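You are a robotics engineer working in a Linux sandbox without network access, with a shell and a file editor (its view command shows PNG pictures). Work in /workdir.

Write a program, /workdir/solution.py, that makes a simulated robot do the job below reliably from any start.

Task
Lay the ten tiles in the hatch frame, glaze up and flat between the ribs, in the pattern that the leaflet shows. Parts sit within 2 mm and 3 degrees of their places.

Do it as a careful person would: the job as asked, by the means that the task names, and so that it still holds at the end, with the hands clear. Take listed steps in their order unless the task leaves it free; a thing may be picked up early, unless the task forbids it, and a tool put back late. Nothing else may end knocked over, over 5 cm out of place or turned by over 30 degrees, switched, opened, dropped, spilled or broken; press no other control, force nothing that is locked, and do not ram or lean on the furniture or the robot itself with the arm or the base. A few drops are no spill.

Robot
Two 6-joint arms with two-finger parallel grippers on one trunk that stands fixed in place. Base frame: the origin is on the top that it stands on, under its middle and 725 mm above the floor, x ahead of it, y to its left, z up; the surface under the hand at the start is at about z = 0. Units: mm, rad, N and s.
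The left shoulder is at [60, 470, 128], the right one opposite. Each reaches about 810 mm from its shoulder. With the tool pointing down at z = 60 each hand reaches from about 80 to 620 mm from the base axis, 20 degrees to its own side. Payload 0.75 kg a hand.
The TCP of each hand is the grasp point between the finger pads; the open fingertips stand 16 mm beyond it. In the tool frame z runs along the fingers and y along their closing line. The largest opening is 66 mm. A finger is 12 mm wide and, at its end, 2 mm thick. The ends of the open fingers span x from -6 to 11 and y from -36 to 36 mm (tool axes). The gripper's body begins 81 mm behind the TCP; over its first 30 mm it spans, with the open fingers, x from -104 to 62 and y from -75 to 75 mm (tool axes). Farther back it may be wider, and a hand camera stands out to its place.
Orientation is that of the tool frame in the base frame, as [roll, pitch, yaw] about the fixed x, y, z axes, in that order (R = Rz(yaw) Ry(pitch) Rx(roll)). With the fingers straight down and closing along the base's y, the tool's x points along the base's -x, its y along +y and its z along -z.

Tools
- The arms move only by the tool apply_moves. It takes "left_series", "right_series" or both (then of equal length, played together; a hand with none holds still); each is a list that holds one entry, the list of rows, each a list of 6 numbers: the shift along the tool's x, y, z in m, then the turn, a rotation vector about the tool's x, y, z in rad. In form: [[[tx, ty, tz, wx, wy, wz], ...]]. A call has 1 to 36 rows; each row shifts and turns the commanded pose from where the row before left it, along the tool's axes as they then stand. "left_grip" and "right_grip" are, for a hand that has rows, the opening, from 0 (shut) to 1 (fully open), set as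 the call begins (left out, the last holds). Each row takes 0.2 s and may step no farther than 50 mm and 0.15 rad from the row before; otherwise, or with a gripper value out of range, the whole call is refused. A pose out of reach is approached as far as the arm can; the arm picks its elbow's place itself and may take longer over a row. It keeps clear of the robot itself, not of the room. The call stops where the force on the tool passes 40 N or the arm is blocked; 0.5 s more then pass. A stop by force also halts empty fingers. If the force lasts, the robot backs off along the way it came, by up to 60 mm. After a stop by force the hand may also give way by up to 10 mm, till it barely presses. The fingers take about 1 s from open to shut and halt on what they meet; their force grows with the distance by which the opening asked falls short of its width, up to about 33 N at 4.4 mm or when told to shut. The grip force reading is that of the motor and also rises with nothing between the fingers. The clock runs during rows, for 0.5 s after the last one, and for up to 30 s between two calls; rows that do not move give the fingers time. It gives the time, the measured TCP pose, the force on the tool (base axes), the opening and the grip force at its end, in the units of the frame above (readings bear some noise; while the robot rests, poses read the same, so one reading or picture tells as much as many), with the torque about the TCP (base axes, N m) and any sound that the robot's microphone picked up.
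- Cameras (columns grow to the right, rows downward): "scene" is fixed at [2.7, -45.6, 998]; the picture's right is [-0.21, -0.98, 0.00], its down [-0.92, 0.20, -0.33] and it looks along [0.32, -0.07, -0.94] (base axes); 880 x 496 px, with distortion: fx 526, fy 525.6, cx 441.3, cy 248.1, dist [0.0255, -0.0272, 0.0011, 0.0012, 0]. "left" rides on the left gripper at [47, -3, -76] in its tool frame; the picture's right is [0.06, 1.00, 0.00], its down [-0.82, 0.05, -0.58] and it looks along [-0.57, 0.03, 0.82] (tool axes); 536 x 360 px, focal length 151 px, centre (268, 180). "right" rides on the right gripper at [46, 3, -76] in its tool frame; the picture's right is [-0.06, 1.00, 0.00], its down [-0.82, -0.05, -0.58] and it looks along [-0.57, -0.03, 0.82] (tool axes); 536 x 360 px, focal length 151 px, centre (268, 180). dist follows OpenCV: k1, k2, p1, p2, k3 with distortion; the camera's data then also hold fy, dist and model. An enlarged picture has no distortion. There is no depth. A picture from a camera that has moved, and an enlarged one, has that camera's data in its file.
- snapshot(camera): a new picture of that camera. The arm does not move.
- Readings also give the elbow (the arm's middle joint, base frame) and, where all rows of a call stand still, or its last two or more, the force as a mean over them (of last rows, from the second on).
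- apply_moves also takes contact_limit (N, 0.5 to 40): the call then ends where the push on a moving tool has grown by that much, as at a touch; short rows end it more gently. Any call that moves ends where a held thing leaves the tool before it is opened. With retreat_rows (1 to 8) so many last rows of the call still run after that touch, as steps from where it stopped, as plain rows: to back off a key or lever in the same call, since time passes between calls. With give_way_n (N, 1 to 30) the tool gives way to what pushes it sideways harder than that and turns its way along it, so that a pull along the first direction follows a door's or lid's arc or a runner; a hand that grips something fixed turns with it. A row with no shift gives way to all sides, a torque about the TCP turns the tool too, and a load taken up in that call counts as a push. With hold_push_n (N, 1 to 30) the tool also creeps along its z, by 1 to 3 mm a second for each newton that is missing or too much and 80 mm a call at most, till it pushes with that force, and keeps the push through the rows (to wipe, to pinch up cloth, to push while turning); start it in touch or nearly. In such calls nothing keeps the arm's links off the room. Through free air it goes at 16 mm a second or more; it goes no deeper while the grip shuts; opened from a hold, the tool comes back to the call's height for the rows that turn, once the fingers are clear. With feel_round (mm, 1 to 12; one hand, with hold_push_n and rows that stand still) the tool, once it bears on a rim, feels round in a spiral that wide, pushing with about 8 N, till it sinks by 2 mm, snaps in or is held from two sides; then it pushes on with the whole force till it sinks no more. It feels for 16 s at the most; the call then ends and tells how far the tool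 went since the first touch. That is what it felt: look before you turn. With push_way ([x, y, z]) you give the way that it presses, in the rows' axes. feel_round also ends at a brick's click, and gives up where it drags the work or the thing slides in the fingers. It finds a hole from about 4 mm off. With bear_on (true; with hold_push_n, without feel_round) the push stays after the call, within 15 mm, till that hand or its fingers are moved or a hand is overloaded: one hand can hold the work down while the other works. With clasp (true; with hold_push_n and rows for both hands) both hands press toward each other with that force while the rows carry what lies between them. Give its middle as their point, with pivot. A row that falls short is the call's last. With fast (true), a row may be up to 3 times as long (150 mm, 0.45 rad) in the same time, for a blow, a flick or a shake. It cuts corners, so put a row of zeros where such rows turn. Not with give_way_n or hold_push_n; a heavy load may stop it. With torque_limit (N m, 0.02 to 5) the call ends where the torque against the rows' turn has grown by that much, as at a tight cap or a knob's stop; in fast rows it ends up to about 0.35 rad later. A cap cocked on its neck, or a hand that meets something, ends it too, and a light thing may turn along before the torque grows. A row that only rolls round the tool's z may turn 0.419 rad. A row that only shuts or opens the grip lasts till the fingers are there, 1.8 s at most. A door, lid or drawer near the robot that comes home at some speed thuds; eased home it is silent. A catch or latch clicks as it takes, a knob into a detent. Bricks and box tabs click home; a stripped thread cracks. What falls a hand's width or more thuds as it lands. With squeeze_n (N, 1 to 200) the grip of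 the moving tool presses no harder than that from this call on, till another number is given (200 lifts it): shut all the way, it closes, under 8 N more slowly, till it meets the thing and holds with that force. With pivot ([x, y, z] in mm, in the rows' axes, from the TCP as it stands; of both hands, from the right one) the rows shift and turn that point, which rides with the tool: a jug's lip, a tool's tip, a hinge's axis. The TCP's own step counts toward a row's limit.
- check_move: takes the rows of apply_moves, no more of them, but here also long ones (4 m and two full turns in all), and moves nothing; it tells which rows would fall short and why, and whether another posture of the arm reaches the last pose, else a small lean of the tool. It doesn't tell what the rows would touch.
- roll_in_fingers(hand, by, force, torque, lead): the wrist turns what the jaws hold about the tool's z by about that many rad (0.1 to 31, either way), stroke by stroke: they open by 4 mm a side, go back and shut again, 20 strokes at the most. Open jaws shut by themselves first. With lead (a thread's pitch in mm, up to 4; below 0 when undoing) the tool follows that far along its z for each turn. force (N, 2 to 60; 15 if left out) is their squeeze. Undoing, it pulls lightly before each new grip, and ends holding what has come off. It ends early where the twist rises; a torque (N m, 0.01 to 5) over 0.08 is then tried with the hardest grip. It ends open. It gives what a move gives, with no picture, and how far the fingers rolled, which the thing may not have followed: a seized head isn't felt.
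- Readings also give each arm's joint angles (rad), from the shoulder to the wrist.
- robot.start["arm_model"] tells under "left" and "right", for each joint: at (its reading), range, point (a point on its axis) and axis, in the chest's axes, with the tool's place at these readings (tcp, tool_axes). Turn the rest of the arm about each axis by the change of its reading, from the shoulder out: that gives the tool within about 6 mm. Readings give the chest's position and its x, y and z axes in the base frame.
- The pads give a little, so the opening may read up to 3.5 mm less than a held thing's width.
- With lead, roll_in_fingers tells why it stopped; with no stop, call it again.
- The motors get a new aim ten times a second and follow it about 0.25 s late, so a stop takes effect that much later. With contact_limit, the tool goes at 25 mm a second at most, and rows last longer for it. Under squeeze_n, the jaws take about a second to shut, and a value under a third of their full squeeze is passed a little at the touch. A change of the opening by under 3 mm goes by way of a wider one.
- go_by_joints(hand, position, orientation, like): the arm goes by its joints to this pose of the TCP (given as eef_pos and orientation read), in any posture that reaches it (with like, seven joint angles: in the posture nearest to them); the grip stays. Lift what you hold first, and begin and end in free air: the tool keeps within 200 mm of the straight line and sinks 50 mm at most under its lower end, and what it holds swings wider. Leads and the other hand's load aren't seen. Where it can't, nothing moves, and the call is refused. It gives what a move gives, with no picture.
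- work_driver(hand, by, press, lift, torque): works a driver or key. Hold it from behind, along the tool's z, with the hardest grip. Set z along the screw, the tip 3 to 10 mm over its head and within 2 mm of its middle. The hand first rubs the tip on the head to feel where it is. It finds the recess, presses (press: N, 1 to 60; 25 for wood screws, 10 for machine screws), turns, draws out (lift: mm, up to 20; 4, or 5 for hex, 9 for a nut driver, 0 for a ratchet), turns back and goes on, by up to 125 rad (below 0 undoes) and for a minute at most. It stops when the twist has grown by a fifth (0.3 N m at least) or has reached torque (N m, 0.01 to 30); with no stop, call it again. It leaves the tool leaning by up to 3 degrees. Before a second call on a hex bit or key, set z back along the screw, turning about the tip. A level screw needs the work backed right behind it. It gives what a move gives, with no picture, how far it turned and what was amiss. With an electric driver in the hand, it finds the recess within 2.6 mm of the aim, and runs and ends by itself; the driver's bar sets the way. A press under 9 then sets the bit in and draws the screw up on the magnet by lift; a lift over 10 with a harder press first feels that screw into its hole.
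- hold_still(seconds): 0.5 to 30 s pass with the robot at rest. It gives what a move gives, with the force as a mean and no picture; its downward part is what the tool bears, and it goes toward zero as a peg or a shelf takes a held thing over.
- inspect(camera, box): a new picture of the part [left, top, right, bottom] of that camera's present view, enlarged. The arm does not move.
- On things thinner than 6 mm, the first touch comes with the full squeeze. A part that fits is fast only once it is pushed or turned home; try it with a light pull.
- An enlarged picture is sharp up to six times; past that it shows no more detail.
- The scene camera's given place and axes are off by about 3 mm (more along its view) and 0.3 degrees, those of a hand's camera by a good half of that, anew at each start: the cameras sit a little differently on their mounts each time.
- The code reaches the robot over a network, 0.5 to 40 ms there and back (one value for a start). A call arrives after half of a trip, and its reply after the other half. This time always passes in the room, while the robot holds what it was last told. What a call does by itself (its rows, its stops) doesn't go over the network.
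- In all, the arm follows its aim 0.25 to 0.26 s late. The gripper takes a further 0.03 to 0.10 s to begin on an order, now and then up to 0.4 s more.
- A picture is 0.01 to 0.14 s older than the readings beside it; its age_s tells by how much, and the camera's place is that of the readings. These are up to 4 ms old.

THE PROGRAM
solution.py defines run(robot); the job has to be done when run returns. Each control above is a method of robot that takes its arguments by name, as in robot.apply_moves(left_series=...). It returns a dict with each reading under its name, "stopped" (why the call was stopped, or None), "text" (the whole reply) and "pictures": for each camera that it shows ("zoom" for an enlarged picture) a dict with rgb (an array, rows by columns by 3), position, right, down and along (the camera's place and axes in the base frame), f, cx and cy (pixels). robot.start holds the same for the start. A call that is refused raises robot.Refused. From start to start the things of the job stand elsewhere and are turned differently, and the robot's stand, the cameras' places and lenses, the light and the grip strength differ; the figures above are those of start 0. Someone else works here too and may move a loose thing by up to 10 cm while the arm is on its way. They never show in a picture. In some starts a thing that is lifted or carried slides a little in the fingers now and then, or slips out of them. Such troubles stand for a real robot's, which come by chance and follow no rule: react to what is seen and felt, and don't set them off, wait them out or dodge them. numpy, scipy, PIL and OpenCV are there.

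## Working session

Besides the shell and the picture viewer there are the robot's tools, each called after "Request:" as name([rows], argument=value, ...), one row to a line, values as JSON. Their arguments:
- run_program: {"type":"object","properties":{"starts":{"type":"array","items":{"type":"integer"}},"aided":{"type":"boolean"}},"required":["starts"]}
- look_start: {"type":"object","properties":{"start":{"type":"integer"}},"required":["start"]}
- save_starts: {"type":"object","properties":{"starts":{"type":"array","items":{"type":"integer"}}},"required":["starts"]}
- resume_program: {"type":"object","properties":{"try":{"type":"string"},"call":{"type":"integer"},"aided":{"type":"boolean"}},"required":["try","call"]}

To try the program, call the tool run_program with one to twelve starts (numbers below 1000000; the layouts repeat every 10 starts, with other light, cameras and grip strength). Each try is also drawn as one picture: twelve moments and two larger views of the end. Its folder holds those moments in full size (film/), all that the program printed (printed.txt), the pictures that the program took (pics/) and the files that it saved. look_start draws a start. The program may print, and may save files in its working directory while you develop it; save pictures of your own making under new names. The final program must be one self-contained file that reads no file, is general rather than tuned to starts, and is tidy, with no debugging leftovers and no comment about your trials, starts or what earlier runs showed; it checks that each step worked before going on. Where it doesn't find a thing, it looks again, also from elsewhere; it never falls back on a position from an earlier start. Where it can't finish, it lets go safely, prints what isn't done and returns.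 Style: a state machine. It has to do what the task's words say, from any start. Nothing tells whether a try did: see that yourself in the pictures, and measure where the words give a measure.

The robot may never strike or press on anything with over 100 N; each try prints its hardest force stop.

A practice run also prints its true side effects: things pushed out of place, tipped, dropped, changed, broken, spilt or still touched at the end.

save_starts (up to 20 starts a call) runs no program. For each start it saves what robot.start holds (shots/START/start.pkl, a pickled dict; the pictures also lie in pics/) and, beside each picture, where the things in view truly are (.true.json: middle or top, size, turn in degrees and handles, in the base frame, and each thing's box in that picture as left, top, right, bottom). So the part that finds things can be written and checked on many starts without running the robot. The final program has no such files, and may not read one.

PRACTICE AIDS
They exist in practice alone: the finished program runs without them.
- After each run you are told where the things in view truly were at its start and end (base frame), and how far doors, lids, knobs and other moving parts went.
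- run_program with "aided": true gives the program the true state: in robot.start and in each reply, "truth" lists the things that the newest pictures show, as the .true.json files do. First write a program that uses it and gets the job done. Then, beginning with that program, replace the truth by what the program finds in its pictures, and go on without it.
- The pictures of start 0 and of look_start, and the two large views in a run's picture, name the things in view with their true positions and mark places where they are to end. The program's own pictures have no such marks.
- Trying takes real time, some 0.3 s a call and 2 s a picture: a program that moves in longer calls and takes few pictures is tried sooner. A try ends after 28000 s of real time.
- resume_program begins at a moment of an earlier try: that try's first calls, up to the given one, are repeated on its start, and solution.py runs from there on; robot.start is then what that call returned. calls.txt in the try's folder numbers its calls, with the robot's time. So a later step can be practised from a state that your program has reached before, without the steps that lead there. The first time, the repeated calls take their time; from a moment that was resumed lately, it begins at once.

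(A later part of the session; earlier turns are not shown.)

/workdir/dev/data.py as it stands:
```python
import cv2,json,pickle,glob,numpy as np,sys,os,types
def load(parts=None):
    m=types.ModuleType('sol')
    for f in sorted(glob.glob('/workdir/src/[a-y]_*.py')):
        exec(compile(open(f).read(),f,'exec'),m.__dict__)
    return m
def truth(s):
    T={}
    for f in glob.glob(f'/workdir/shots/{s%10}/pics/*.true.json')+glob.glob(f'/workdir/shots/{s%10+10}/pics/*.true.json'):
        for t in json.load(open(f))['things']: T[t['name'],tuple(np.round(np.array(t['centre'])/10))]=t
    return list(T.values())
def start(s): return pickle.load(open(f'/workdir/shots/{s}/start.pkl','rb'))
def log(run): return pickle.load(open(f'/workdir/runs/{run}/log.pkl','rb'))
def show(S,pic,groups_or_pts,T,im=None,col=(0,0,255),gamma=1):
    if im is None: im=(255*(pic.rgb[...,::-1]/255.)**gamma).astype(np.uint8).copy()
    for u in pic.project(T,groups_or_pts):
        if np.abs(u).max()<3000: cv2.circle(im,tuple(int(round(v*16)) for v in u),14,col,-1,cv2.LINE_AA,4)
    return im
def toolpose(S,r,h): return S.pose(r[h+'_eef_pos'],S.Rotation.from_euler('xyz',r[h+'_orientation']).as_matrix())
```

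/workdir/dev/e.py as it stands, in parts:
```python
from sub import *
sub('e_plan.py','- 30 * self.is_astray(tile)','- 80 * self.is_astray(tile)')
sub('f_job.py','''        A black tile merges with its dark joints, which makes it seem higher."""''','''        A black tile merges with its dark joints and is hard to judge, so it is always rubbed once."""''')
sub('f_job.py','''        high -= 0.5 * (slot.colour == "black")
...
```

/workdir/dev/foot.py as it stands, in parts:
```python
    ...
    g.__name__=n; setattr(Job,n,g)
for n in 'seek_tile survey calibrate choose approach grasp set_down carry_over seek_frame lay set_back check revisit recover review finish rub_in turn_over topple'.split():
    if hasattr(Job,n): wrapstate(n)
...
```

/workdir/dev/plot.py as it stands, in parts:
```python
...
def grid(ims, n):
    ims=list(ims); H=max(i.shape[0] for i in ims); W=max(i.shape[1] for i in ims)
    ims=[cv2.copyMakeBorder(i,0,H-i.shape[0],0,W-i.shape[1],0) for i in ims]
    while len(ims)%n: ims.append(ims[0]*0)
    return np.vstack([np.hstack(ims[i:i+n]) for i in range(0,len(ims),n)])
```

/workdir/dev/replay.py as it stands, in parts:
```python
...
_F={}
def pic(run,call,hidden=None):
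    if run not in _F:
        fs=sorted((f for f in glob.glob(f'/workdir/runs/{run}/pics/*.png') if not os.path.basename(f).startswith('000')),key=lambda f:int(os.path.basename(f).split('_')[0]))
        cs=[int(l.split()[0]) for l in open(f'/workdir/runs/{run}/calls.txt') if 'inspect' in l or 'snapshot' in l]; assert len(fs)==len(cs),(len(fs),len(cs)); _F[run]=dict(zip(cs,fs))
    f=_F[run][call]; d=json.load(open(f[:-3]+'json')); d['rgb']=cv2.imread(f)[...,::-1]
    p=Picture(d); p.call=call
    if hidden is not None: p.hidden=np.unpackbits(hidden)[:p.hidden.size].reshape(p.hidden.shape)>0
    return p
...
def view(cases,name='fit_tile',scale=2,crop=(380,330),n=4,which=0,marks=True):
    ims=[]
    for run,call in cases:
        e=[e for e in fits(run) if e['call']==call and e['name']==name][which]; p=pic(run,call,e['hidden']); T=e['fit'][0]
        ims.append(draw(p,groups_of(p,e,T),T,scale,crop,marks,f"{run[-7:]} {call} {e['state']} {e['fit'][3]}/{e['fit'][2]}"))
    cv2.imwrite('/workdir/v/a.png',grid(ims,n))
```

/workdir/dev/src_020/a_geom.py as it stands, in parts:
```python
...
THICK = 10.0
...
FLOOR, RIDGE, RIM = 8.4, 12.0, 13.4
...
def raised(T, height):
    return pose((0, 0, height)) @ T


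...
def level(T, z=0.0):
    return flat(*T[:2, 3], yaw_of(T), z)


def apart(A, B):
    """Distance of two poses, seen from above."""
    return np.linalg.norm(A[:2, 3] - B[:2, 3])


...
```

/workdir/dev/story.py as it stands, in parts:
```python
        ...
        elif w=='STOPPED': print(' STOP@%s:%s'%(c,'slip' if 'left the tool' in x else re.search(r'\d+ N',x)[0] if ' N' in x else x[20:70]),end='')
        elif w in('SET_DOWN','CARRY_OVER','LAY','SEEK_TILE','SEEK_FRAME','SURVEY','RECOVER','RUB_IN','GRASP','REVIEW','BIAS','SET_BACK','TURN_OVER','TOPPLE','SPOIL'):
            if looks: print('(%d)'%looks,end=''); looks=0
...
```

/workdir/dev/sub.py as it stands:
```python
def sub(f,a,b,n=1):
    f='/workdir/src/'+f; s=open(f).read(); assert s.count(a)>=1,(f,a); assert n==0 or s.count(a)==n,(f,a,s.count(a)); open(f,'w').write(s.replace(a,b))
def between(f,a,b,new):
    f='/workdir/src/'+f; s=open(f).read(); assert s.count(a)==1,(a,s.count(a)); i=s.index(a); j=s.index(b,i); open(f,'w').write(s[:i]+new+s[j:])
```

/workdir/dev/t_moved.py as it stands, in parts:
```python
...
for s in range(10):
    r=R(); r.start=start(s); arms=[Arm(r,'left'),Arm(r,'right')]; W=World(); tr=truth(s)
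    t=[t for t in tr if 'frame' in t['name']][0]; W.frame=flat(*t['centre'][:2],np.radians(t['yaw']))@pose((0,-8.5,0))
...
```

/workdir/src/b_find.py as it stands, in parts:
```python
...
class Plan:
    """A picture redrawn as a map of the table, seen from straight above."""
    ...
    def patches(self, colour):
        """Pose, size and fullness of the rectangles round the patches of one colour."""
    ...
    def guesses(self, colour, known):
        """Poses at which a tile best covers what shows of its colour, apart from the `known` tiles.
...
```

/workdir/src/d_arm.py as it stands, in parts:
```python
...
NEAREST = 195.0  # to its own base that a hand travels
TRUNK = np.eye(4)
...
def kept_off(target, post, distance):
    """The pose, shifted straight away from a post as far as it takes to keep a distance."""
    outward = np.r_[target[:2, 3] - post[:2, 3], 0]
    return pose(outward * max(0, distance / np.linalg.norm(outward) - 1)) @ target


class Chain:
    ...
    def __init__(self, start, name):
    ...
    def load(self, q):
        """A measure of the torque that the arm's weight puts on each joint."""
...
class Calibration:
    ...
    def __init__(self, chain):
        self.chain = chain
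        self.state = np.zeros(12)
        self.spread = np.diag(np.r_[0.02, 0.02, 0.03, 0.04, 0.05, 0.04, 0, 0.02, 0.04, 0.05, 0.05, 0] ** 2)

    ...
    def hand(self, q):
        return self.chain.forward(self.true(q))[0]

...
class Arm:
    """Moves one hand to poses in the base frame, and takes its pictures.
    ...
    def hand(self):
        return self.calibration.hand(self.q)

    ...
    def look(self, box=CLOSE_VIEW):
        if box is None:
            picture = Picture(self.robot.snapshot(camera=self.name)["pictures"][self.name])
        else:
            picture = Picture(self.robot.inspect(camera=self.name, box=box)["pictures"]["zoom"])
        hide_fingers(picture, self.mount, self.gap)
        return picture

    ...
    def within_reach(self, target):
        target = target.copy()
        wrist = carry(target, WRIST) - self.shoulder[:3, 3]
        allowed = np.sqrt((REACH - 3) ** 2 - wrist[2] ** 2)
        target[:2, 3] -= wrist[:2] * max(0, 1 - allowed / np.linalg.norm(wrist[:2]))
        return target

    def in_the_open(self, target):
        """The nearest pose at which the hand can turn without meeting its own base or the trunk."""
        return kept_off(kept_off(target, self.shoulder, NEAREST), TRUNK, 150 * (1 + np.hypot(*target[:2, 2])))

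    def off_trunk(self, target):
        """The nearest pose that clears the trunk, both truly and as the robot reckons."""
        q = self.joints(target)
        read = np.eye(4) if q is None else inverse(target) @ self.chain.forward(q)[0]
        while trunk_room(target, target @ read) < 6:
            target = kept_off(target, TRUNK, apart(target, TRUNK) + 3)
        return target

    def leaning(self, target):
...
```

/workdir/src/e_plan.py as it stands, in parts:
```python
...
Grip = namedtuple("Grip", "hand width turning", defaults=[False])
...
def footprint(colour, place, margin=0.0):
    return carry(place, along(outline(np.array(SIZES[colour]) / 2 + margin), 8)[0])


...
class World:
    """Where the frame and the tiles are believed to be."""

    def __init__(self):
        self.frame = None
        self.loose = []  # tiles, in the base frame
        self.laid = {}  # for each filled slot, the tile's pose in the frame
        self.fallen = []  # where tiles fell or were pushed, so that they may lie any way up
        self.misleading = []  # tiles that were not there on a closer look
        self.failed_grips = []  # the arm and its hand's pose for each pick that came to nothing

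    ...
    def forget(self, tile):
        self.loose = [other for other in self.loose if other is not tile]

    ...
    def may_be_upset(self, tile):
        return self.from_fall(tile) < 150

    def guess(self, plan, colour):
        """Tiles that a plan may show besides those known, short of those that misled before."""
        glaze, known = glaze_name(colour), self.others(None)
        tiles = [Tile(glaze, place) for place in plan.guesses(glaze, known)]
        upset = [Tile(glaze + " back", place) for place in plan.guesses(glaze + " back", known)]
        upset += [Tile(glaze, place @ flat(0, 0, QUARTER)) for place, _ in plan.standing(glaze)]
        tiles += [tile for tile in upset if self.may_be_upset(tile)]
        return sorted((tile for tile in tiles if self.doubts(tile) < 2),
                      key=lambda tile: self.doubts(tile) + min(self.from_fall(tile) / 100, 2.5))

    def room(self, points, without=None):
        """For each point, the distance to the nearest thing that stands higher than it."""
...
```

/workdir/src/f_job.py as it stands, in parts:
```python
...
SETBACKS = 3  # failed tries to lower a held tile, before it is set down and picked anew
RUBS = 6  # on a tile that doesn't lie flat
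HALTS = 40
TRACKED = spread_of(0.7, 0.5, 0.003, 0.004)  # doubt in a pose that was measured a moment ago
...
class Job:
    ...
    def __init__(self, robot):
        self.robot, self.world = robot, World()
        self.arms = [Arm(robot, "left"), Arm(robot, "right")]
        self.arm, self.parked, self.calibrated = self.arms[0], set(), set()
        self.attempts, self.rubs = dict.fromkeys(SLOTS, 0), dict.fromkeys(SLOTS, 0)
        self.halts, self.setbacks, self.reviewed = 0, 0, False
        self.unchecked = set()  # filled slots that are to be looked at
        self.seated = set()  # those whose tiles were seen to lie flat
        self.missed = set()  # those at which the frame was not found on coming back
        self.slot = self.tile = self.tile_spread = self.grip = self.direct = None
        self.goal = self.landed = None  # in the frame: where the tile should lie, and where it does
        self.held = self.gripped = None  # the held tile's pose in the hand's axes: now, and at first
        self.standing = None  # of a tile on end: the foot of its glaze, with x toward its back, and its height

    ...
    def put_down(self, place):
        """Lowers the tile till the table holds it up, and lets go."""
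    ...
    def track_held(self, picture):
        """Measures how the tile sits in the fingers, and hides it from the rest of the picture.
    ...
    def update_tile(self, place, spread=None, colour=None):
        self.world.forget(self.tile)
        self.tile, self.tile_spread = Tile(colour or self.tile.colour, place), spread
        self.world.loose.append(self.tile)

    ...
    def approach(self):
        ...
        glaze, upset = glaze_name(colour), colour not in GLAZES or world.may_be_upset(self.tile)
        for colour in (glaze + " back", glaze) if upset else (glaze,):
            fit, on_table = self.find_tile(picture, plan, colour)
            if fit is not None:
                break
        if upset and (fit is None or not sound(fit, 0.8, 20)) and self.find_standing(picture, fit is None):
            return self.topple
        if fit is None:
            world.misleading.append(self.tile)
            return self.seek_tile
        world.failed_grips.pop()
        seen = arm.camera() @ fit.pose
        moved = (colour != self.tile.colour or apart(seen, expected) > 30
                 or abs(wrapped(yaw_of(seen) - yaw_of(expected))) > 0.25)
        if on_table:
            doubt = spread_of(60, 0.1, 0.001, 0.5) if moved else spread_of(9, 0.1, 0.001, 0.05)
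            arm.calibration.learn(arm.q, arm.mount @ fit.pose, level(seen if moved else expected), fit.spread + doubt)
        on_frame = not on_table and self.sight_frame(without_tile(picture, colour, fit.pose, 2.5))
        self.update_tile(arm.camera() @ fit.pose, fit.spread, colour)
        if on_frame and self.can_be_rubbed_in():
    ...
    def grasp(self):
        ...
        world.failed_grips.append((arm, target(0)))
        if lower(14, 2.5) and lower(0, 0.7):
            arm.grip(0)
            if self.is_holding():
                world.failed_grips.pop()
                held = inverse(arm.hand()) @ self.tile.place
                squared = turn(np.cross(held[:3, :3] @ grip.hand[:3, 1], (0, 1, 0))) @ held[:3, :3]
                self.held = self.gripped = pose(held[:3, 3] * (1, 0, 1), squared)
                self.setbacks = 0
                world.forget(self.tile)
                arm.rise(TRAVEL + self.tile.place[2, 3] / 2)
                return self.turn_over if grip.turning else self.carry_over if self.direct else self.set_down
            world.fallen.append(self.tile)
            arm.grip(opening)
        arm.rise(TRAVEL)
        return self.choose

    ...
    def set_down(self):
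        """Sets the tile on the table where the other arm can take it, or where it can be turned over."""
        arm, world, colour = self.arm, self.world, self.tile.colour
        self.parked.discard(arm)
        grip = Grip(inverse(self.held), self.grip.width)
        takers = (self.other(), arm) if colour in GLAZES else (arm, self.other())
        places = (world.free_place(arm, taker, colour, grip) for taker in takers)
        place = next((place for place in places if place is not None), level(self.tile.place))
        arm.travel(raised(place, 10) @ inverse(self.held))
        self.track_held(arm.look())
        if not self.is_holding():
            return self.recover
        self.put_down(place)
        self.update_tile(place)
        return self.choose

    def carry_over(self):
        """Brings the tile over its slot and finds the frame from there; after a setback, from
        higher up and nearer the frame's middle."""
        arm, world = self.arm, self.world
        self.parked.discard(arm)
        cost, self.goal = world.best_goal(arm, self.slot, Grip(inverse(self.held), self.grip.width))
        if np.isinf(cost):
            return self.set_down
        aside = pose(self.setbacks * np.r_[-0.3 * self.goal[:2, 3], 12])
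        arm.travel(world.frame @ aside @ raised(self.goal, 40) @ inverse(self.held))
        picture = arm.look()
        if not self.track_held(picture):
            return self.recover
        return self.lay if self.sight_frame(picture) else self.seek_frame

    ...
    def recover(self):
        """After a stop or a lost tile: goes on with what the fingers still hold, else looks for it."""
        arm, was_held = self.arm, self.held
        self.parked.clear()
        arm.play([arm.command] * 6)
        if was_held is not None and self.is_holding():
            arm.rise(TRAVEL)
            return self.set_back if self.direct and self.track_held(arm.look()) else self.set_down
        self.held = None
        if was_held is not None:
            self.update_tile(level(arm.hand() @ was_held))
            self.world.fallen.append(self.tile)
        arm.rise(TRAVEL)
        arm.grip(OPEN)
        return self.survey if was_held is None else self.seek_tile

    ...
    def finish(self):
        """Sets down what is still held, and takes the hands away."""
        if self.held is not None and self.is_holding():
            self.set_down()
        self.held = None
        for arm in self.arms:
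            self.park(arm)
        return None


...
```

```bash
cd /workdir/dev; python3 story.py 023_start2310 023_start125 023_start127 023_start128 | sed -E 's/( recover@[0-9]+ down)+/ (recover down)*/g' | cut -c1-700; grep -n -A14 "APPROACH Slot(colour='black', x=13" ../runs/023_start2310/log.txt | cut -c1-220 | sed -n 30,75p
```

```text
== 023_start2310 survey@0
11 36s yellow(26,0): Al g down spoil@25 (recover down)* Ar Ar g c lay(2) [0.4/-0.2]
60 106s blue(-26,0): Ar g down spoil@72 Ar g c lay(3) [0.6/-0.1]
110 178s black(-26,65): Ar49 g down spoil@121 Al23 g down Ar49 g blocked@167 Ar49 g c lay(3) [0.7/0.3?] rub [0.7/0.4]
206 328s red(-26,39): Ar49 g blocked@214 down spoil@216 Al49 g down Ar49 g c lay(3) [0.6/0.5]
274 431s red(39,-52): Ar23 g down spoil@289 Ar23 g c lay(4) [0.5/0.1]
333 508s black(13,-52): Ar49 Ar49 seek_tile@338 Ar49 seek_tile@343 Ar49 seek_tile@348 Ar49 seek_tile@353 Ar49 seek_tile@358 Ar49 seek_tile@363 Ar49 seek_tile@368 Ar49 seek_tile@373 Ar49 seek_tile@377 Ar49 seek_tile@381 Ar49 seek_tile@386 Ar49 seek_tile@391 Ar49 seek_tile@396 Ar49 seek_tile@401 Ar49 seek_tile@406
408 756s teal(52,52): Ar g down spoil@416 Ar g c lay(2) [0.5/1.8?] rub [0.9/2.8?] rub [1.4/2.4?] rub [1.1/-0.2]
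478 872s teal(-52,-52): Al g down spoil@492 Ar Ar g c lay(4) [0.4/0.3]
536 952s cream(-78,26): Ar g down spoil@548 Ar g c lay(3) [0.6/-0.0]
581 1011s cream(78,-26): Ar g down spoil@592 (recover down)* Ar Ar g c lay(2) [0.4/0.3]
624 1070s review@624 yelr [0.6/0.2] blur [0.4/0.2] blar [1.0/1.3] redr [0.7/0.3] redr [0.6/0.4] tear [0.9/0.0] tear [0.5/0.9] crer [0.4/-0.0] crer [0.3/0.3]
687 1141s black(13,-52): Ar49 seek_tile@689 Ar49 seek_tile@693 Ar49 seek_tile@698 Ar49 seek_tile@702 Ar49 seek_tile@706 Ar49 seek_tile@711 survey@716 Ar49 g down spoil@735 Ar49 seek_tile@747
750 1305s review@750
 752 1314 real 1702 cpu 98
== 023_start125 survey@0
23 84s yellow(26,0): Al g down spoil@34 Ar g c recover@60 set_back@62 c recover@62 set_back@64 c recover@64 set_back@66 down recover@66 set_back@68 down recover@68 set_back@70 down recover@70 set_back@72 down recover@72 set_back@74 down recover@74 set_back@76 down recover@76 set_back@78 down recover@78 set_back@80 down recover@80 set_back@82 down recover@82 set_back@84 down recover@84 set_back@86 down recover@86 set_back@88 down recover@88 set_back@90 down recover@90 set_back@92 down recover@92 set_back@94 down recover@94 set_back@96 down recover@96 set_back@98 down recover@98 set_back@100 down recover@100 set_back@102 down recover@102 set_back@104 down recover@104 set_back@106 down recover@
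 138 248 real 377 cpu 43
== 023_start127 survey@0
11 36s yellow(26,0): Al g down spoil@21 (recover down)* Ar Ar g c lay(3) [0.2/-0.1]
58 106s blue(-26,0): Ar g down spoil@66 Ar g c lay(2) [0.7/-0.1]
100 170s black(-26,65): Ar49 g down spoil@110 Al49 g down Ar23 g c lay(4) [0.2/0.3?] rub [0.6/1.1]
181 295s red(-26,39): Ar49 g down spoil@191 Al23 g down Ar49 g c lay(3) [0.7/0.7]
245 389s red(39,-52): Ar49 g down spoil@256 (recover down)* down down down
 294 486 real 683 cpu 51
== 023_start128 survey@0
26 98s yellow(26,0): Al g down spoil@36 Ar Ar g c lay(2) [n1 0.5/-0.1?] Ar(5) rub [0.6/-0.1]
89 203s blue(-26,0): Ar g down spoil@99 Ar g c lay(3) [0.3/0.0]
137 276s black(-26,65): Ar23 g down spoil@147 Ar23 seek_tile@158 Al23 g down Ar23 g blocked@198 c lay(2) [0.8/0.8?] rub [n1 5.3/1.0?] Ar23(3) rub blocked@227 [0.8/1.1]
235 431s red(-26,39): Ar49 g down spoil@243 Al49 g down Ar49 g c lay(3) [n1 0.9/-0.1?] Ar49(3) rub [0.2/0.3]
305 553s red(39,-52): Ar49 g down spoil@318 (recover down)* down down down
 357 661 real 891 cpu 59
524- 338   524     tile 15/38 moved [ 2.5 -4.4  1.1  1.3  5.8  4.7]
525- 338   524 SEEK_TILE 
--
528: 340   529 APPROACH Slot(colour='black', x=13, y=-52, yaw=1.5707963267948966) right <black> [ 276.4 -316.9    4. ] r=265 direct=False width 49 grip [ 0.  0.  5.  0.  0. 90.] ODD []
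529- 342   538       drive r [  87.5 -146.7 -100.9] miss [2.5 0.2 3.9] at [ 281.8 -294.9   52.9] gap 66.0
530- 343   538     tile 18/32 moved [ 0.1 -2.3 -0.  -0.  -0.  -1. ]
531- 343   538     tile 19/33 moved [-0.6 -1.8 -0.1  0.8 -1.8 -0.3]
532- 343   538     tile 21/34 moved [-4.9 -0.7  1.1  1.2 -1.7 -0.7]
533- 343   538     tile 22/36 moved [-3.4 -0.2  0.4  1.  -0.6 -0.9]
534- 343   538 SEEK_TILE 
535- 345   548       drive r [-21.5 -54.9  97.5] miss [0.6 1.4 0.4] at [ 261.6 -347.   150.4] gap 66.0
536- 346   548 CHOOSE 
537: 346   548 APPROACH Slot(colour='black', x=13, y=-52, yaw=1.5707963267948966) right <black> [ 149.9 -413.4    4. ] r=106 direct=False width 49 grip [  0.    0.    5.   20.2 -20.2  88.3] ODD []
538- 347   556       drive r [ -41.2  -11.5 -101.1] miss [ 0.1  0.4 -0.2] at [ 220.9 -359.5   48.7] gap 66.0
539- 348   556     tile 6/11 moved [-0.5  7.2 -0.2  0.  -0.  -3.4]
540- 348   556     tile 9/14 moved [ 4.   3.9 -4.8  0.7 -6.4  0.1]
541- 348   556     tile 7/14 moved [ 1.3  5.2 -3.5  0.9 -3.4 -1.7]
542- 348   556     tile 8/14 moved [ 0.8  5.1 -4.   3.3 -5.5 -0.3]
543- 348   556     tile 0/0 moved [0. 0. 0. 0. 0. 0.]
544- 348   556 SEEK_TILE 
545- 349   562       drive r [-18.8  26.9 101.5] miss [0.6 0.1 0.7] at [ 199.1 -332.7  150.8] gap 66.0
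546- 350   562 CHOOSE 
547: 350   562 APPROACH Slot(colour='black', x=13, y=-52, yaw=1.5707963267948966) right <black> [ 152.4 -490.4    4. ] r=95 direct=False width 49 grip [  0.    0.    5.   20.2 -20.2  88.3] ODD []
548- 352   572       drive r [  37.1 -179.3 -102. ] miss [ 0.4 -0.3 -0.3] at [ 250.5 -513.8   48.6] gap 66.0
549- 353   572     tile 0/0 moved [0. 0. 0. 0. 0. 0.]
550- 353   572 SEEK_TILE 
551- 354   579       drive r [  8.2  48.7 101.6] miss [-0.6  0.3  0.5] at [ 254.2 -461.9  150.5] gap 66.0
552- 355   579 CHOOSE 
553: 355   579 APPROACH Slot(colour='black', x=13, y=-52, yaw=1.5707963267948966) right <black> [ 148.9 -510.4    4. ] r=98 direct=False width 49 grip [  0.    0.    5.   20.2 -20.2  88.3] ODD []
554- 357   588       drive r [ -28.7  -94.9 -101.9] miss [-0.3 -0.5 -0.2] at [ 231.6 -562.5   48.7] gap 66.0
555- 358   588     tile 0/0 moved [0. 0. 0. 0. 0. 0.]
556- 358   588 SEEK_TILE 
557- 359   595       drive r [ 23.8  53.3 101.6] miss [-0.2  0.8  0.3] at [ 251.6 -504.2  150.3] gap 66.0
558- 360   595 CHOOSE 
559: 360   595 APPROACH Slot(colour='black', x=13, y=-52, yaw=1.5707963267948966) right <black> [ 109.4 -546.9    4. ] r=91 direct=False width 49 grip [  0.    0.    5.   20.2 -20.2  88.3] ODD []
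560- 362   605       drive r [ -98.4 -123.  -101.6] miss [-1.3 -1.2 -0.3] at [ 158.4 -638.9   48.6] gap 66.0
561- 363   605     tile 0/0 moved [0. 0. 0. 0. 0. 0.]
562- 363   605 SEEK_TILE 
563- 364   612       drive r [ 47.8  33.4 101.6] miss [-0.9  1.7  0.3] at [ 204.5 -598.4  150.3] gap 66.0
564- 365   612 CHOOSE 
565: 365   612 APPROACH Slot(colour='black', x=13, y=-52, yaw=1.5707963267948966) right <black> [  48.9 -554.9    4. ] r=86 direct=False width 49 grip [  0.    0.    5.  -20.2 -20.2 -88.3] ODD []
566- 367   622       drive r [-169.4  -51.5 -101.6] miss [-2.7 -0.3 -0.1] at [  31.9 -663.9   48.8] gap 66.0
567- 368   622     tile 0/0 moved [0. 0. 0. 0. 0. 0.]
568- 368   622 SEEK_TILE 
569- 369   628       drive r [ 57.8  -3.2 101.4] miss [ 1.3  1.1 -0.2] at [  93.6 -661.2  149.9] gap 66.0
570- 370   628 CHOOSE 
```

```bash
cd /workdir/dev; sed -n 508,527p ../runs/023_start2310/log.txt | cut -c1-200; grep -n -A12 -E "^ 7(35|46|47) " ../runs/023_start2310/log.txt | cut -c1-200 | tail -24; cat > t.py <<'EOF'
from replay import *
run='023_start2310'; pic(run,338); cs=sorted(_F[run]) if 0 else None
import replay
cs=sorted(replay._F[run]); want=[c for c in cs if 332<=c<=346]+[c for c in cs if 744<=c<=750]; print(want)
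ims=[]
for c in want[:9]:
    im=cv2.resize(pic(run,c).rgb[...,::-1].astype(np.uint8),(600,400)); cv2.putText(im,str(c),(5,20),0,.7,(0,255,0),2); ims.append(im)
cv2.imwrite('/workdir/v/a.png',grid(ims,3))
EOF
python3 t.py
```

```text
 336   519     frame 7/7 moved [ 0.   0.9  1.2  0.1  0.1 -0. ]
 336   519     frame 7/7 moved [0.  0.2 2.1 0.4 0.2 0.2]
 336   519 CHOOSE 
 336   519 APPROACH Slot(colour='black', x=13, y=-52, yaw=1.5707963267948966) right <black> [ 179.4 -118.4    2. ] r=371 direct=False width 49 grip [ 0.  0.  5.  0.  0. 90.] ODD []
 337   524       drive r [ 70.1 -34.8   1. ] miss [0.3 0.9 1.3] at [ 201.2 -118.    48.6] gap 66.0
 338   524     tile 3/9 moved [-1.   1.5 -0.   0.   0.   0.8]
 338   524     tile 1/11 moved [-1.5  1.5 -0.6 -0.8  0.6 -0.2]
 338   524     tile 3/11 moved [-4.2  0.5 -1.5 -0.3 -1.5  0.2]
 338   524     tile 2/13 moved [-4.2  1.5 -0.7  0.3 -3.2 -1. ]
 338   524     tile 5/16 moved [-2.7  0.9  0.1  0.   0.   0.2]
 338   524     tile 7/17 moved [-1.5 -5.1  1.7 -0.2 -0.6 -0.8]
 338   524     tile 5/18 moved [-0.7 -1.2  0.5 -0.7 -1.  -0.7]
 338   524     tile 6/19 moved [ 0.4  0.2 -0.2 -0.1  0.4  0.2]
 338   524     tile 19/31 moved [-1.  -5.2 -0.  -0.   0.   6.5]
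 338   524     tile 18/32 moved [-1.5 -4.3  0.7  1.3  5.1  5. ]
 338   524     tile 14/34 moved [ 1.7 -5.3  1.9  1.3  5.   5. ]
 338   524     tile 15/38 moved [ 2.5 -4.4  1.1  1.3  5.8  4.7]
 338   524 SEEK_TILE 
 339   529       drive r [-14.7 -34.6 101.9] miss [-0.9  1.2  0.4] at [ 184.5 -151.7  150.4] gap 66.0
 340   529 CHOOSE 
1213: 735  1277 SPOIL 96
1214- 736  1279       drive r [ 42.  -39.5   0.2] miss [-0.1 -1.  -0.7] at [ 114.4 -101.6   44.3] gap 47.9
1215- 737  1284       drive r [  7.5 196.5   2.2] miss [0.  0.7 1.6] at [118.4  95.8  49.2] gap 47.9
1216- 738  1286       drive r [-44.  -34.6  -1.4] miss [ 1.8  1.5 -3.7] at [76.3 61.4 43.9] gap 47.9
1217- 739  1286     tile 22/23 moved [ 0.   0.2 -0.1 -0.  -0.1 -0.2]
1218- 739  1286     tile 22/23 moved [ 0.   0.2 -0.1 -0.  -0.1 -0.2]
1219- 740  1288       drive r [ -2.   -1.5 -30.9] miss [ 0.5 -1.  -0.5] at [75.  58.9 12.5] gap 47.9
1220- 741  1290       drive r [ -0.6   0.9 -10.5] miss [0.6 0.8 3.4] at [75.1 60.7  5.4] gap 47.9
1221- 742  1291       drive r [-0.7 -0.8 -6.4] miss [0.4 1.3 6.4] at [74.9 61.2  5.5] gap 47.9
1222- 744  1294       drive r [ 0.3  0.2 39.6] miss [-0.5  0.7 -3.4] at [74.4 62.8 41.6] gap 63.4
1223- 744  1294 CHOOSE 
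1224- 744  1294 APPROACH Slot(colour='black', x=13, y=-52, yaw=1.5707963267948966) right <black> [108.7  87.5   0. ] r=560 direct=True width 49 grip [ 0.  0.  5.  0.  0. 90.] ODD []
1225- 745  1296       drive r [42.2 34.1 -0.2] miss [-0.6  1.7  3.7] at [116.  100.   45.4] gap 63.4
1226: 746  1299       drive r [12.8 -4.7  2.5] miss [-0.5  1.2 -1.2] at [128.6  96.9  46.7] gap 65.8
1227: 747  1299     tile 11/32 moved [ 2.1  0.3 -0.  -0.  -0.   0.7]
1228: 747  1299 SEEK_TILE 
1229- 748  1303       drive r [  7.4 -34.8 103.5] miss [1.9 1.3 1.1] at [138.6  63.1 151.1] gap 65.8
1230- 749  1305       drive r [-15.7  -7.2  -1. ] miss [ 0.4  1.1 -3.4] at [123.1  56.6 146.6] gap 65.8
1231- 750  1305 CHOOSE 
1232- 750  1305 REVIEW 
1233- 750  1305 FINISH 
1234- 751  1306       drive r [13.9  6.  -0.1] miss [ 0.2  2.4 -0.3] at [137.4  65.5 146.3] gap 65.8
1235- 752  1314       drive r [ 140.7 -588.8   76.1] miss [-3.4  1.5 -0.4] at [ 296.5 -515.6  219.5] gap 65.8
1236- 752  1314 real 1702 cpu 98
[332, 333, 336, 338, 340, 343, 346, 747, 750]
```

View /workdir/v/a.png

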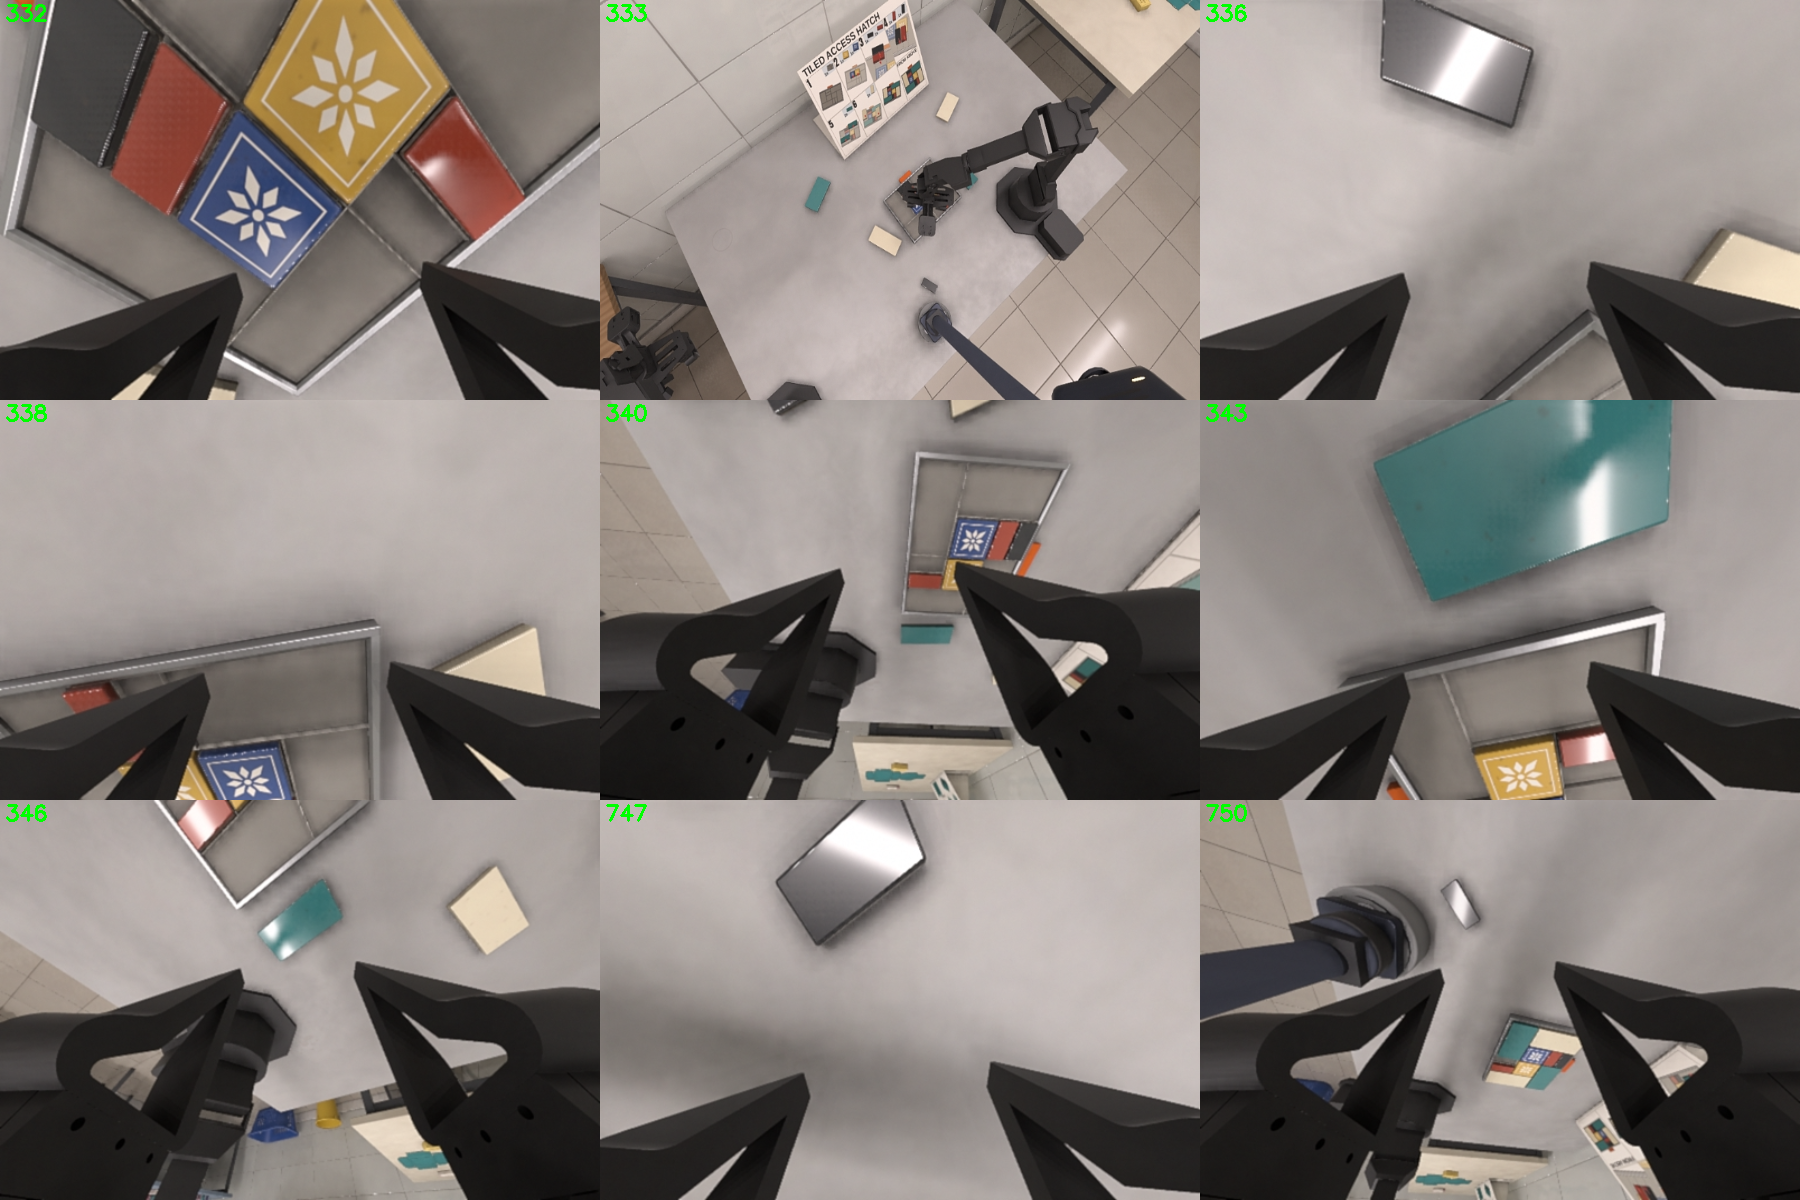

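```bash
cd /workdir/dev; sed -n 488,507p ../runs/023_start2310/log.txt | cut -c1-200; python3 - <<'EOF'
import pickle
F=pickle.load(open('/workdir/runs/023_start2310/log.pkl','rb'))[0]
last=None
for e in F:
    if 100<e['call']<345 and e['truth']:
        T=e['truth']; T=T['things'] if isinstance(T,dict) else T
        s=sorted((tuple(int(v) for v in t['centre'][:2]) for t in T if 'narrow' in t['name'] and t['centre'][2]<7))
        if s!=last and 325<e['call']: print(e['call'],s)
        last=s
EOF
```

```text
 330   505     tile 34/34 moved [-0.   0.5 -1.3 -1.2 -0.1  0.2]
 331   508       drive r [72.9 79.5 -2.1] miss [0.3 0.  0.4] at [ 248.6 -166.4   45.4] gap 66.0
 332   508     frame 196/213 moved [-0.5 -0.1  0.2  0.7  0.3 -0.1]
 332   508     tile 27/28 moved [-0.5 -0.6  1.  -0.   0.4 -0. ]
 332   508    verdict 2 0.5 -0.7 0.1
 333   508    TRUE red tilt 0 z [8.0, 18.0] at [-0.9  0.1] rubs 0 -> choose SEATED
 333   508 CHOOSE 
 333   508 APPROACH Slot(colour='black', x=13, y=-52, yaw=1.5707963267948966) right <black> [113.5 -71.8   0. ] r=402 direct=False width 49 grip [ 0.  0.  5.  0.  0. 90.] ODD []
 335   519       drive r [-116.    82.7    1.5] miss [ 0.1  0.8 -1. ] at [129.3 -86.3  46.5] gap 66.0
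 336   519     tile 0/13 moved [0. 0. 0. 0. 0. 0.]
 336   519     tile 0/14 moved [0. 0. 0. 0. 0. 0.]
 336   519     tile 7/14 moved [ 0.2  4.8 -2.4 -2.8  1.9  0.6]
 336   519     tile 8/16 moved [ 0.1  4.8 -2.9  1.2  1.6  0.9]
 336   519     tile 6/17 moved [-1.5  0.9 -0.  -0.   0.   2.4]
 336   519     tile 13/18 moved [-1.8  7.8 -3.  -4.7  9.1  3.9]
 336   519     tile 12/19 moved [ 0.7  2.3 -0.9 -3.   8.8  3.3]
 336   519     tile 15/23 moved [-0.4  7.6 -3.9 -2.3  8.9  4. ]
 336   519     tile 13/32 moved [ 0.7  1.  -0.   0.   0.   4.4]
 336   519     frame 5/5 moved [-0.   0.6  0.  -0.  -0.   0.1]
 336   519     frame 8/8 moved [ 0.   1.  -2.1 -0.7 -0.1 -0.5]
```

```bash
cd /workdir/dev; python3 - <<'EOF'
from sub import *
between('d_arm.py','    def in_the_open(self, target):','    def off_trunk(self, target):','''    def in_the_open(self, target):
        """The nearest pose in reach at which the hand can turn without meeting its own base or the trunk."""
        berth = 150 * (1 + np.hypot(*target[:2, 2]))
        for _ in range(4):
            target = self.within_reach(kept_off(kept_off(target, self.shoulder, NEAREST), TRUNK, berth))
        return target

''')
sub('d_arm.py','''            target = kept_off(target, TRUNK, apart(target, TRUNK) + 3)
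        return target
''','''            target = kept_off(target, TRUNK, apart(target, TRUNK) + 3)
        return self.within_reach(target)
''')
sub('e_plan.py','''    def __init__(self):
        self.frame = None
''','''    def __init__(self, bases):
        self.feet = [(TRUNK, 55), *((base, 112) for base in bases)]  # the robot's own, each with its radius
        self.frame = None
''')
sub('e_plan.py','''        tiles += [tile for tile in upset if self.may_be_upset(tile)]
''','''        tiles += [tile for tile in upset if self.may_be_upset(tile)]
        tiles = [tile for tile in tiles if all(apart(tile.place, foot) > radius for foot, radius in self.feet)]
''')
sub('f_job.py','''        self.robot, self.world = robot, World()
        self.arms = [Arm(robot, "left"), Arm(robot, "right")]
''','''        self.robot, self.arms = robot, [Arm(robot, "left"), Arm(robot, "right")]
        self.world = World([arm.shoulder for arm in self.arms])
''')
sub('f_job.py','''        self.halts, self.setbacks, self.reviewed = 0, 0, False
''','''        self.halts, self.setbacks, self.false_leads, self.reviewed = 0, 0, 0, False
''')
sub('f_job.py','''RUBS = 6  # on a tile that doesn't lie flat
''','''FALSE_LEADS = 3  # places in a row at which a tile was not found, before all is surveyed anew
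RUBS = 6  # on a tile that doesn't lie flat
''')
sub('f_job.py','''            world.misleading.append(self.tile)
            return self.seek_tile
''','''            world.misleading.append(self.tile)
            self.false_leads += 1
            return self.seek_tile if self.false_leads % FALSE_LEADS else self.survey
''')
sub('f_job.py','''                self.setbacks = 0
                world.forget(self.tile)
''','''                self.setbacks = self.false_leads = 0
                world.forget(self.tile)
''')
sub('f_job.py','''        arm, world, colour = self.arm, self.world, self.tile.colour
        self.parked.discard(arm)
        grip = Grip(''','''        arm, world, colour = self.arm, self.world, self.tile.colour
        if self.setbacks > SETBACKS + 1:
            return self.let_go
        self.parked.discard(arm)
        grip = Grip(''')
sub('f_job.py','''    def carry_over(self):
''','''    def let_go(self):
        """Where the hand gets nowhere with its tile, it sets it gently on whatever lies below."""
        place = level(self.arm.hand() @ self.held)
        if self.world.room(footprint(self.tile.colour, place)).min() < 3:
            place = raised(place, FLOOR + THICK)
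        self.put_down(place)
        self.update_tile(place)
        return self.choose

    def carry_over(self):
''')
sub('f_job.py','''            return self.set_back if self.direct and self.track_held(arm.look()) else self.set_down
''','''            if self.direct and self.track_held(arm.look()):
                return self.set_back
            self.setbacks += 1
            return self.set_down
''')
sub('f_job.py','''            self.set_down()
        self.held = None
''','''            self.let_go()
        self.held = None
''')
EOF
sed -i 's/W=World()/W=World([a.shoulder for a in arms])/' t_plan.py t_moved.py
sed -i 's/rub_in turn_over topple/rub_in turn_over topple let_go/' foot.py; sed -i "s/'TOPPLE','SPOIL'/'TOPPLE','SPOIL','LET_GO'/" story.py
cat > t.py <<'EOF'
from replay import *
import replay
run='023_start2310'; pic(run,338)
for c in sorted(replay._F[run]):
    if 'scene' in replay._F[run][c] and 260<c<740:
        p=pic(run,c); P=Plan(p,p.place); at=np.array([[66,-42,0]])
        near=[(T[:2,3].round(),e.round(),round(f,2)) for T,e,f in P.patches('black') if apart(T,TRUNK)<130]
        print(c,'tiles',[T[:2,3].round() for T in P.tiles('black')],'guess',[T[:2,3].round() for T in P.guesses('black',[])],near)
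p=pic(run,333); P=Plan(p,p.place); print(P.value[330:352:2,26:56:2].round(1))
EOF
python3 t.py
```

```text
274 tiles [] guess [array([ 346., -156.]), array([554., 546.]), array([18., 16.])] [(array([15.,  4.]), array([78., 32.]), 0.88), (array([ 91., -32.]), array([18., 16.]), 0.8)]
333 tiles [] guess [array([ 196., -130.]), array([ 344., -154.]), array([274., 546.])] [(array([15.,  4.]), array([78., 32.]), 0.89), (array([ 88., -38.]), array([22., 18.]), 0.76)]
477 tiles [] guess [array([ 346., -156.]), array([ 464., -458.]), array([ 300., -358.])] [(array([15.,  4.]), array([78., 32.]), 0.88), (array([ 88., -39.]), array([20., 18.]), 0.74)]
536 tiles [] guess [array([556., 546.]), array([ 270., -134.]), array([ 428., -130.])] [(array([15.,  4.]), array([78., 32.]), 0.88), (array([ 87., -52.]), array([18., 16.]), 0.7)]
581 tiles [] guess [array([ 346., -156.]), array([ 524., -100.]), array([554., 546.])] [(array([15.,  4.]), array([78., 32.]), 0.88), (array([ 88., -51.]), array([16., 14.]), 0.75)]
624 tiles [] guess [array([ 346., -156.]), array([ 226., -182.]), array([560., 546.])] [(array([15.,  4.]), array([78., 32.]), 0.89), (array([ 87., -52.]), array([18., 16.]), 0.79)]
631 tiles [] guess [array([ 256., -114.]), array([ 386., -132.]), array([558., 546.])] [(array([15.,  4.]), array([78., 32.]), 0.89), (array([ 87., -52.]), array([18., 16.]), 0.71)]
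638 tiles [] guess [array([254., -52.]), array([386., -74.]), array([558., 546.])] [(array([15.,  4.]), array([78., 32.]), 0.89), (array([ 86., -52.]), array([18., 18.]), 0.76)]
645 tiles [] guess [array([460., -68.]), array([332., -46.]), array([560., 546.])] [(array([15.,  4.]), array([78., 32.]), 0.89), (array([ 87., -52.]), array([18., 16.]), 0.77)]
652 tiles [] guess [array([430., -70.]), array([300., -50.]), array([558., 546.])] [(array([15.,  4.]), array([78., 32.]), 0.89), (array([ 87., -52.]), array([18., 16.]), 0.77)]
659 tiles [] guess [array([ 344., -156.]), array([ 196., -132.]), array([272., 546.])] [(array([15.,  4.]), array([78., 32.]), 0.89), (array([ 87., -52.]), array([18., 16.]), 0.77)]
666 tiles [] guess [array([ 448., -160.]), array([ 318., -142.]), array([558., 546.])] [(array([15.,  4.]), array([78., 32.]), 0.89), (array([ 87., -52.]), array([18., 16.]), 0.73)]
673 tiles [] guess [array([192., -24.]), array([326., -48.]), array([ 344., -158.])] [(array([16.,  4.]), array([78., 34.]), 0.84), (array([ 86., -52.]), array([18., 18.]), 0.77)]
680 tiles [] guess [array([286.,  12.]), array([416., -12.]), array([262., 546.])] [(array([16.,  4.]), array([78., 34.]), 0.84), (array([ 86., -52.]), array([18., 18.]), 0.73)]
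687 tiles [] guess [array([ 346., -156.]), array([264., 546.]), array([ 226., -180.])] [(array([15.,  4.]), array([78., 32.]), 0.89), (array([ 87., -52.]), array([18., 16.]), 0.77)]
718 tiles [] guess [array([ 346., -156.]), array([ 372., -658.]), array([144., 448.])] [(array([16.,  3.]), array([80., 34.]), 0.85), (array([ 83., -52.]), array([23., 20.]), 0.73)]
[[ 0.  -0.2 -0.4 -0.3 -0.1 -0.   0.   0.   0.1  0.1  0.1  0.1  0.1  0.1  0.1]
 [-0.  -0.3 -0.5 -0.5 -0.5 -0.3 -0.1 -0.   0.   0.   0.   0.1  0.1  0.1  0.1]
 [-0.1 -0.4 -0.5 -0.5 -0.5 -0.5 -0.5 -0.3 -0.2 -0.1 -0.   0.   0.1  0.1  0.1]
 [-0.3 -0.4 -0.5 -0.5 -0.5 -0.5 -0.5 -0.6 -0.6 -0.5 -0.3 -0.1  0.   0.1  0.1]
 [-0.4 -0.5 -0.5 -0.5 -0.5 -0.5 -0.5 -0.5 -0.6 -0.6 -0.6 -0.5 -0.2  0.   0.1]
 [-0.5 -0.6 -0.5 -0.5 -0.5 -0.5 -0.5 -0.6 -0.6 -0.6 -0.6 -0.6 -0.5 -0.   0. ]
 [-0.2 -0.4 -0.5 -0.6 -0.5 -0.5 -0.5 -0.6 -0.6 -0.6 -0.6 -0.6 -0.3 -0.1  0. ]
 [-0.2 -0.2 -0.2 -0.3 -0.4 -0.5 -0.5 -0.5 -0.6 -0.6 -0.6 -0.5 -0.2 -0.   0. ]
 [-0.1 -0.1 -0.1 -0.1 -0.2 -0.3 -0.3 -0.3 -0.4 -0.5 -0.6 -0.4 -0.1 -0.   0. ]
 [-0.1 -0.1 -0.1 -0.1 -0.1 -0.1 -0.1 -0.2 -0.3 -0.4 -0.5 -0.2 -0.1  0.   0. ]
 [-0.1 -0.1 -0.  -0.  -0.1 -0.1 -0.1 -0.1 -0.1 -0.2 -0.2 -0.1  0.   0.   0.1]]
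```

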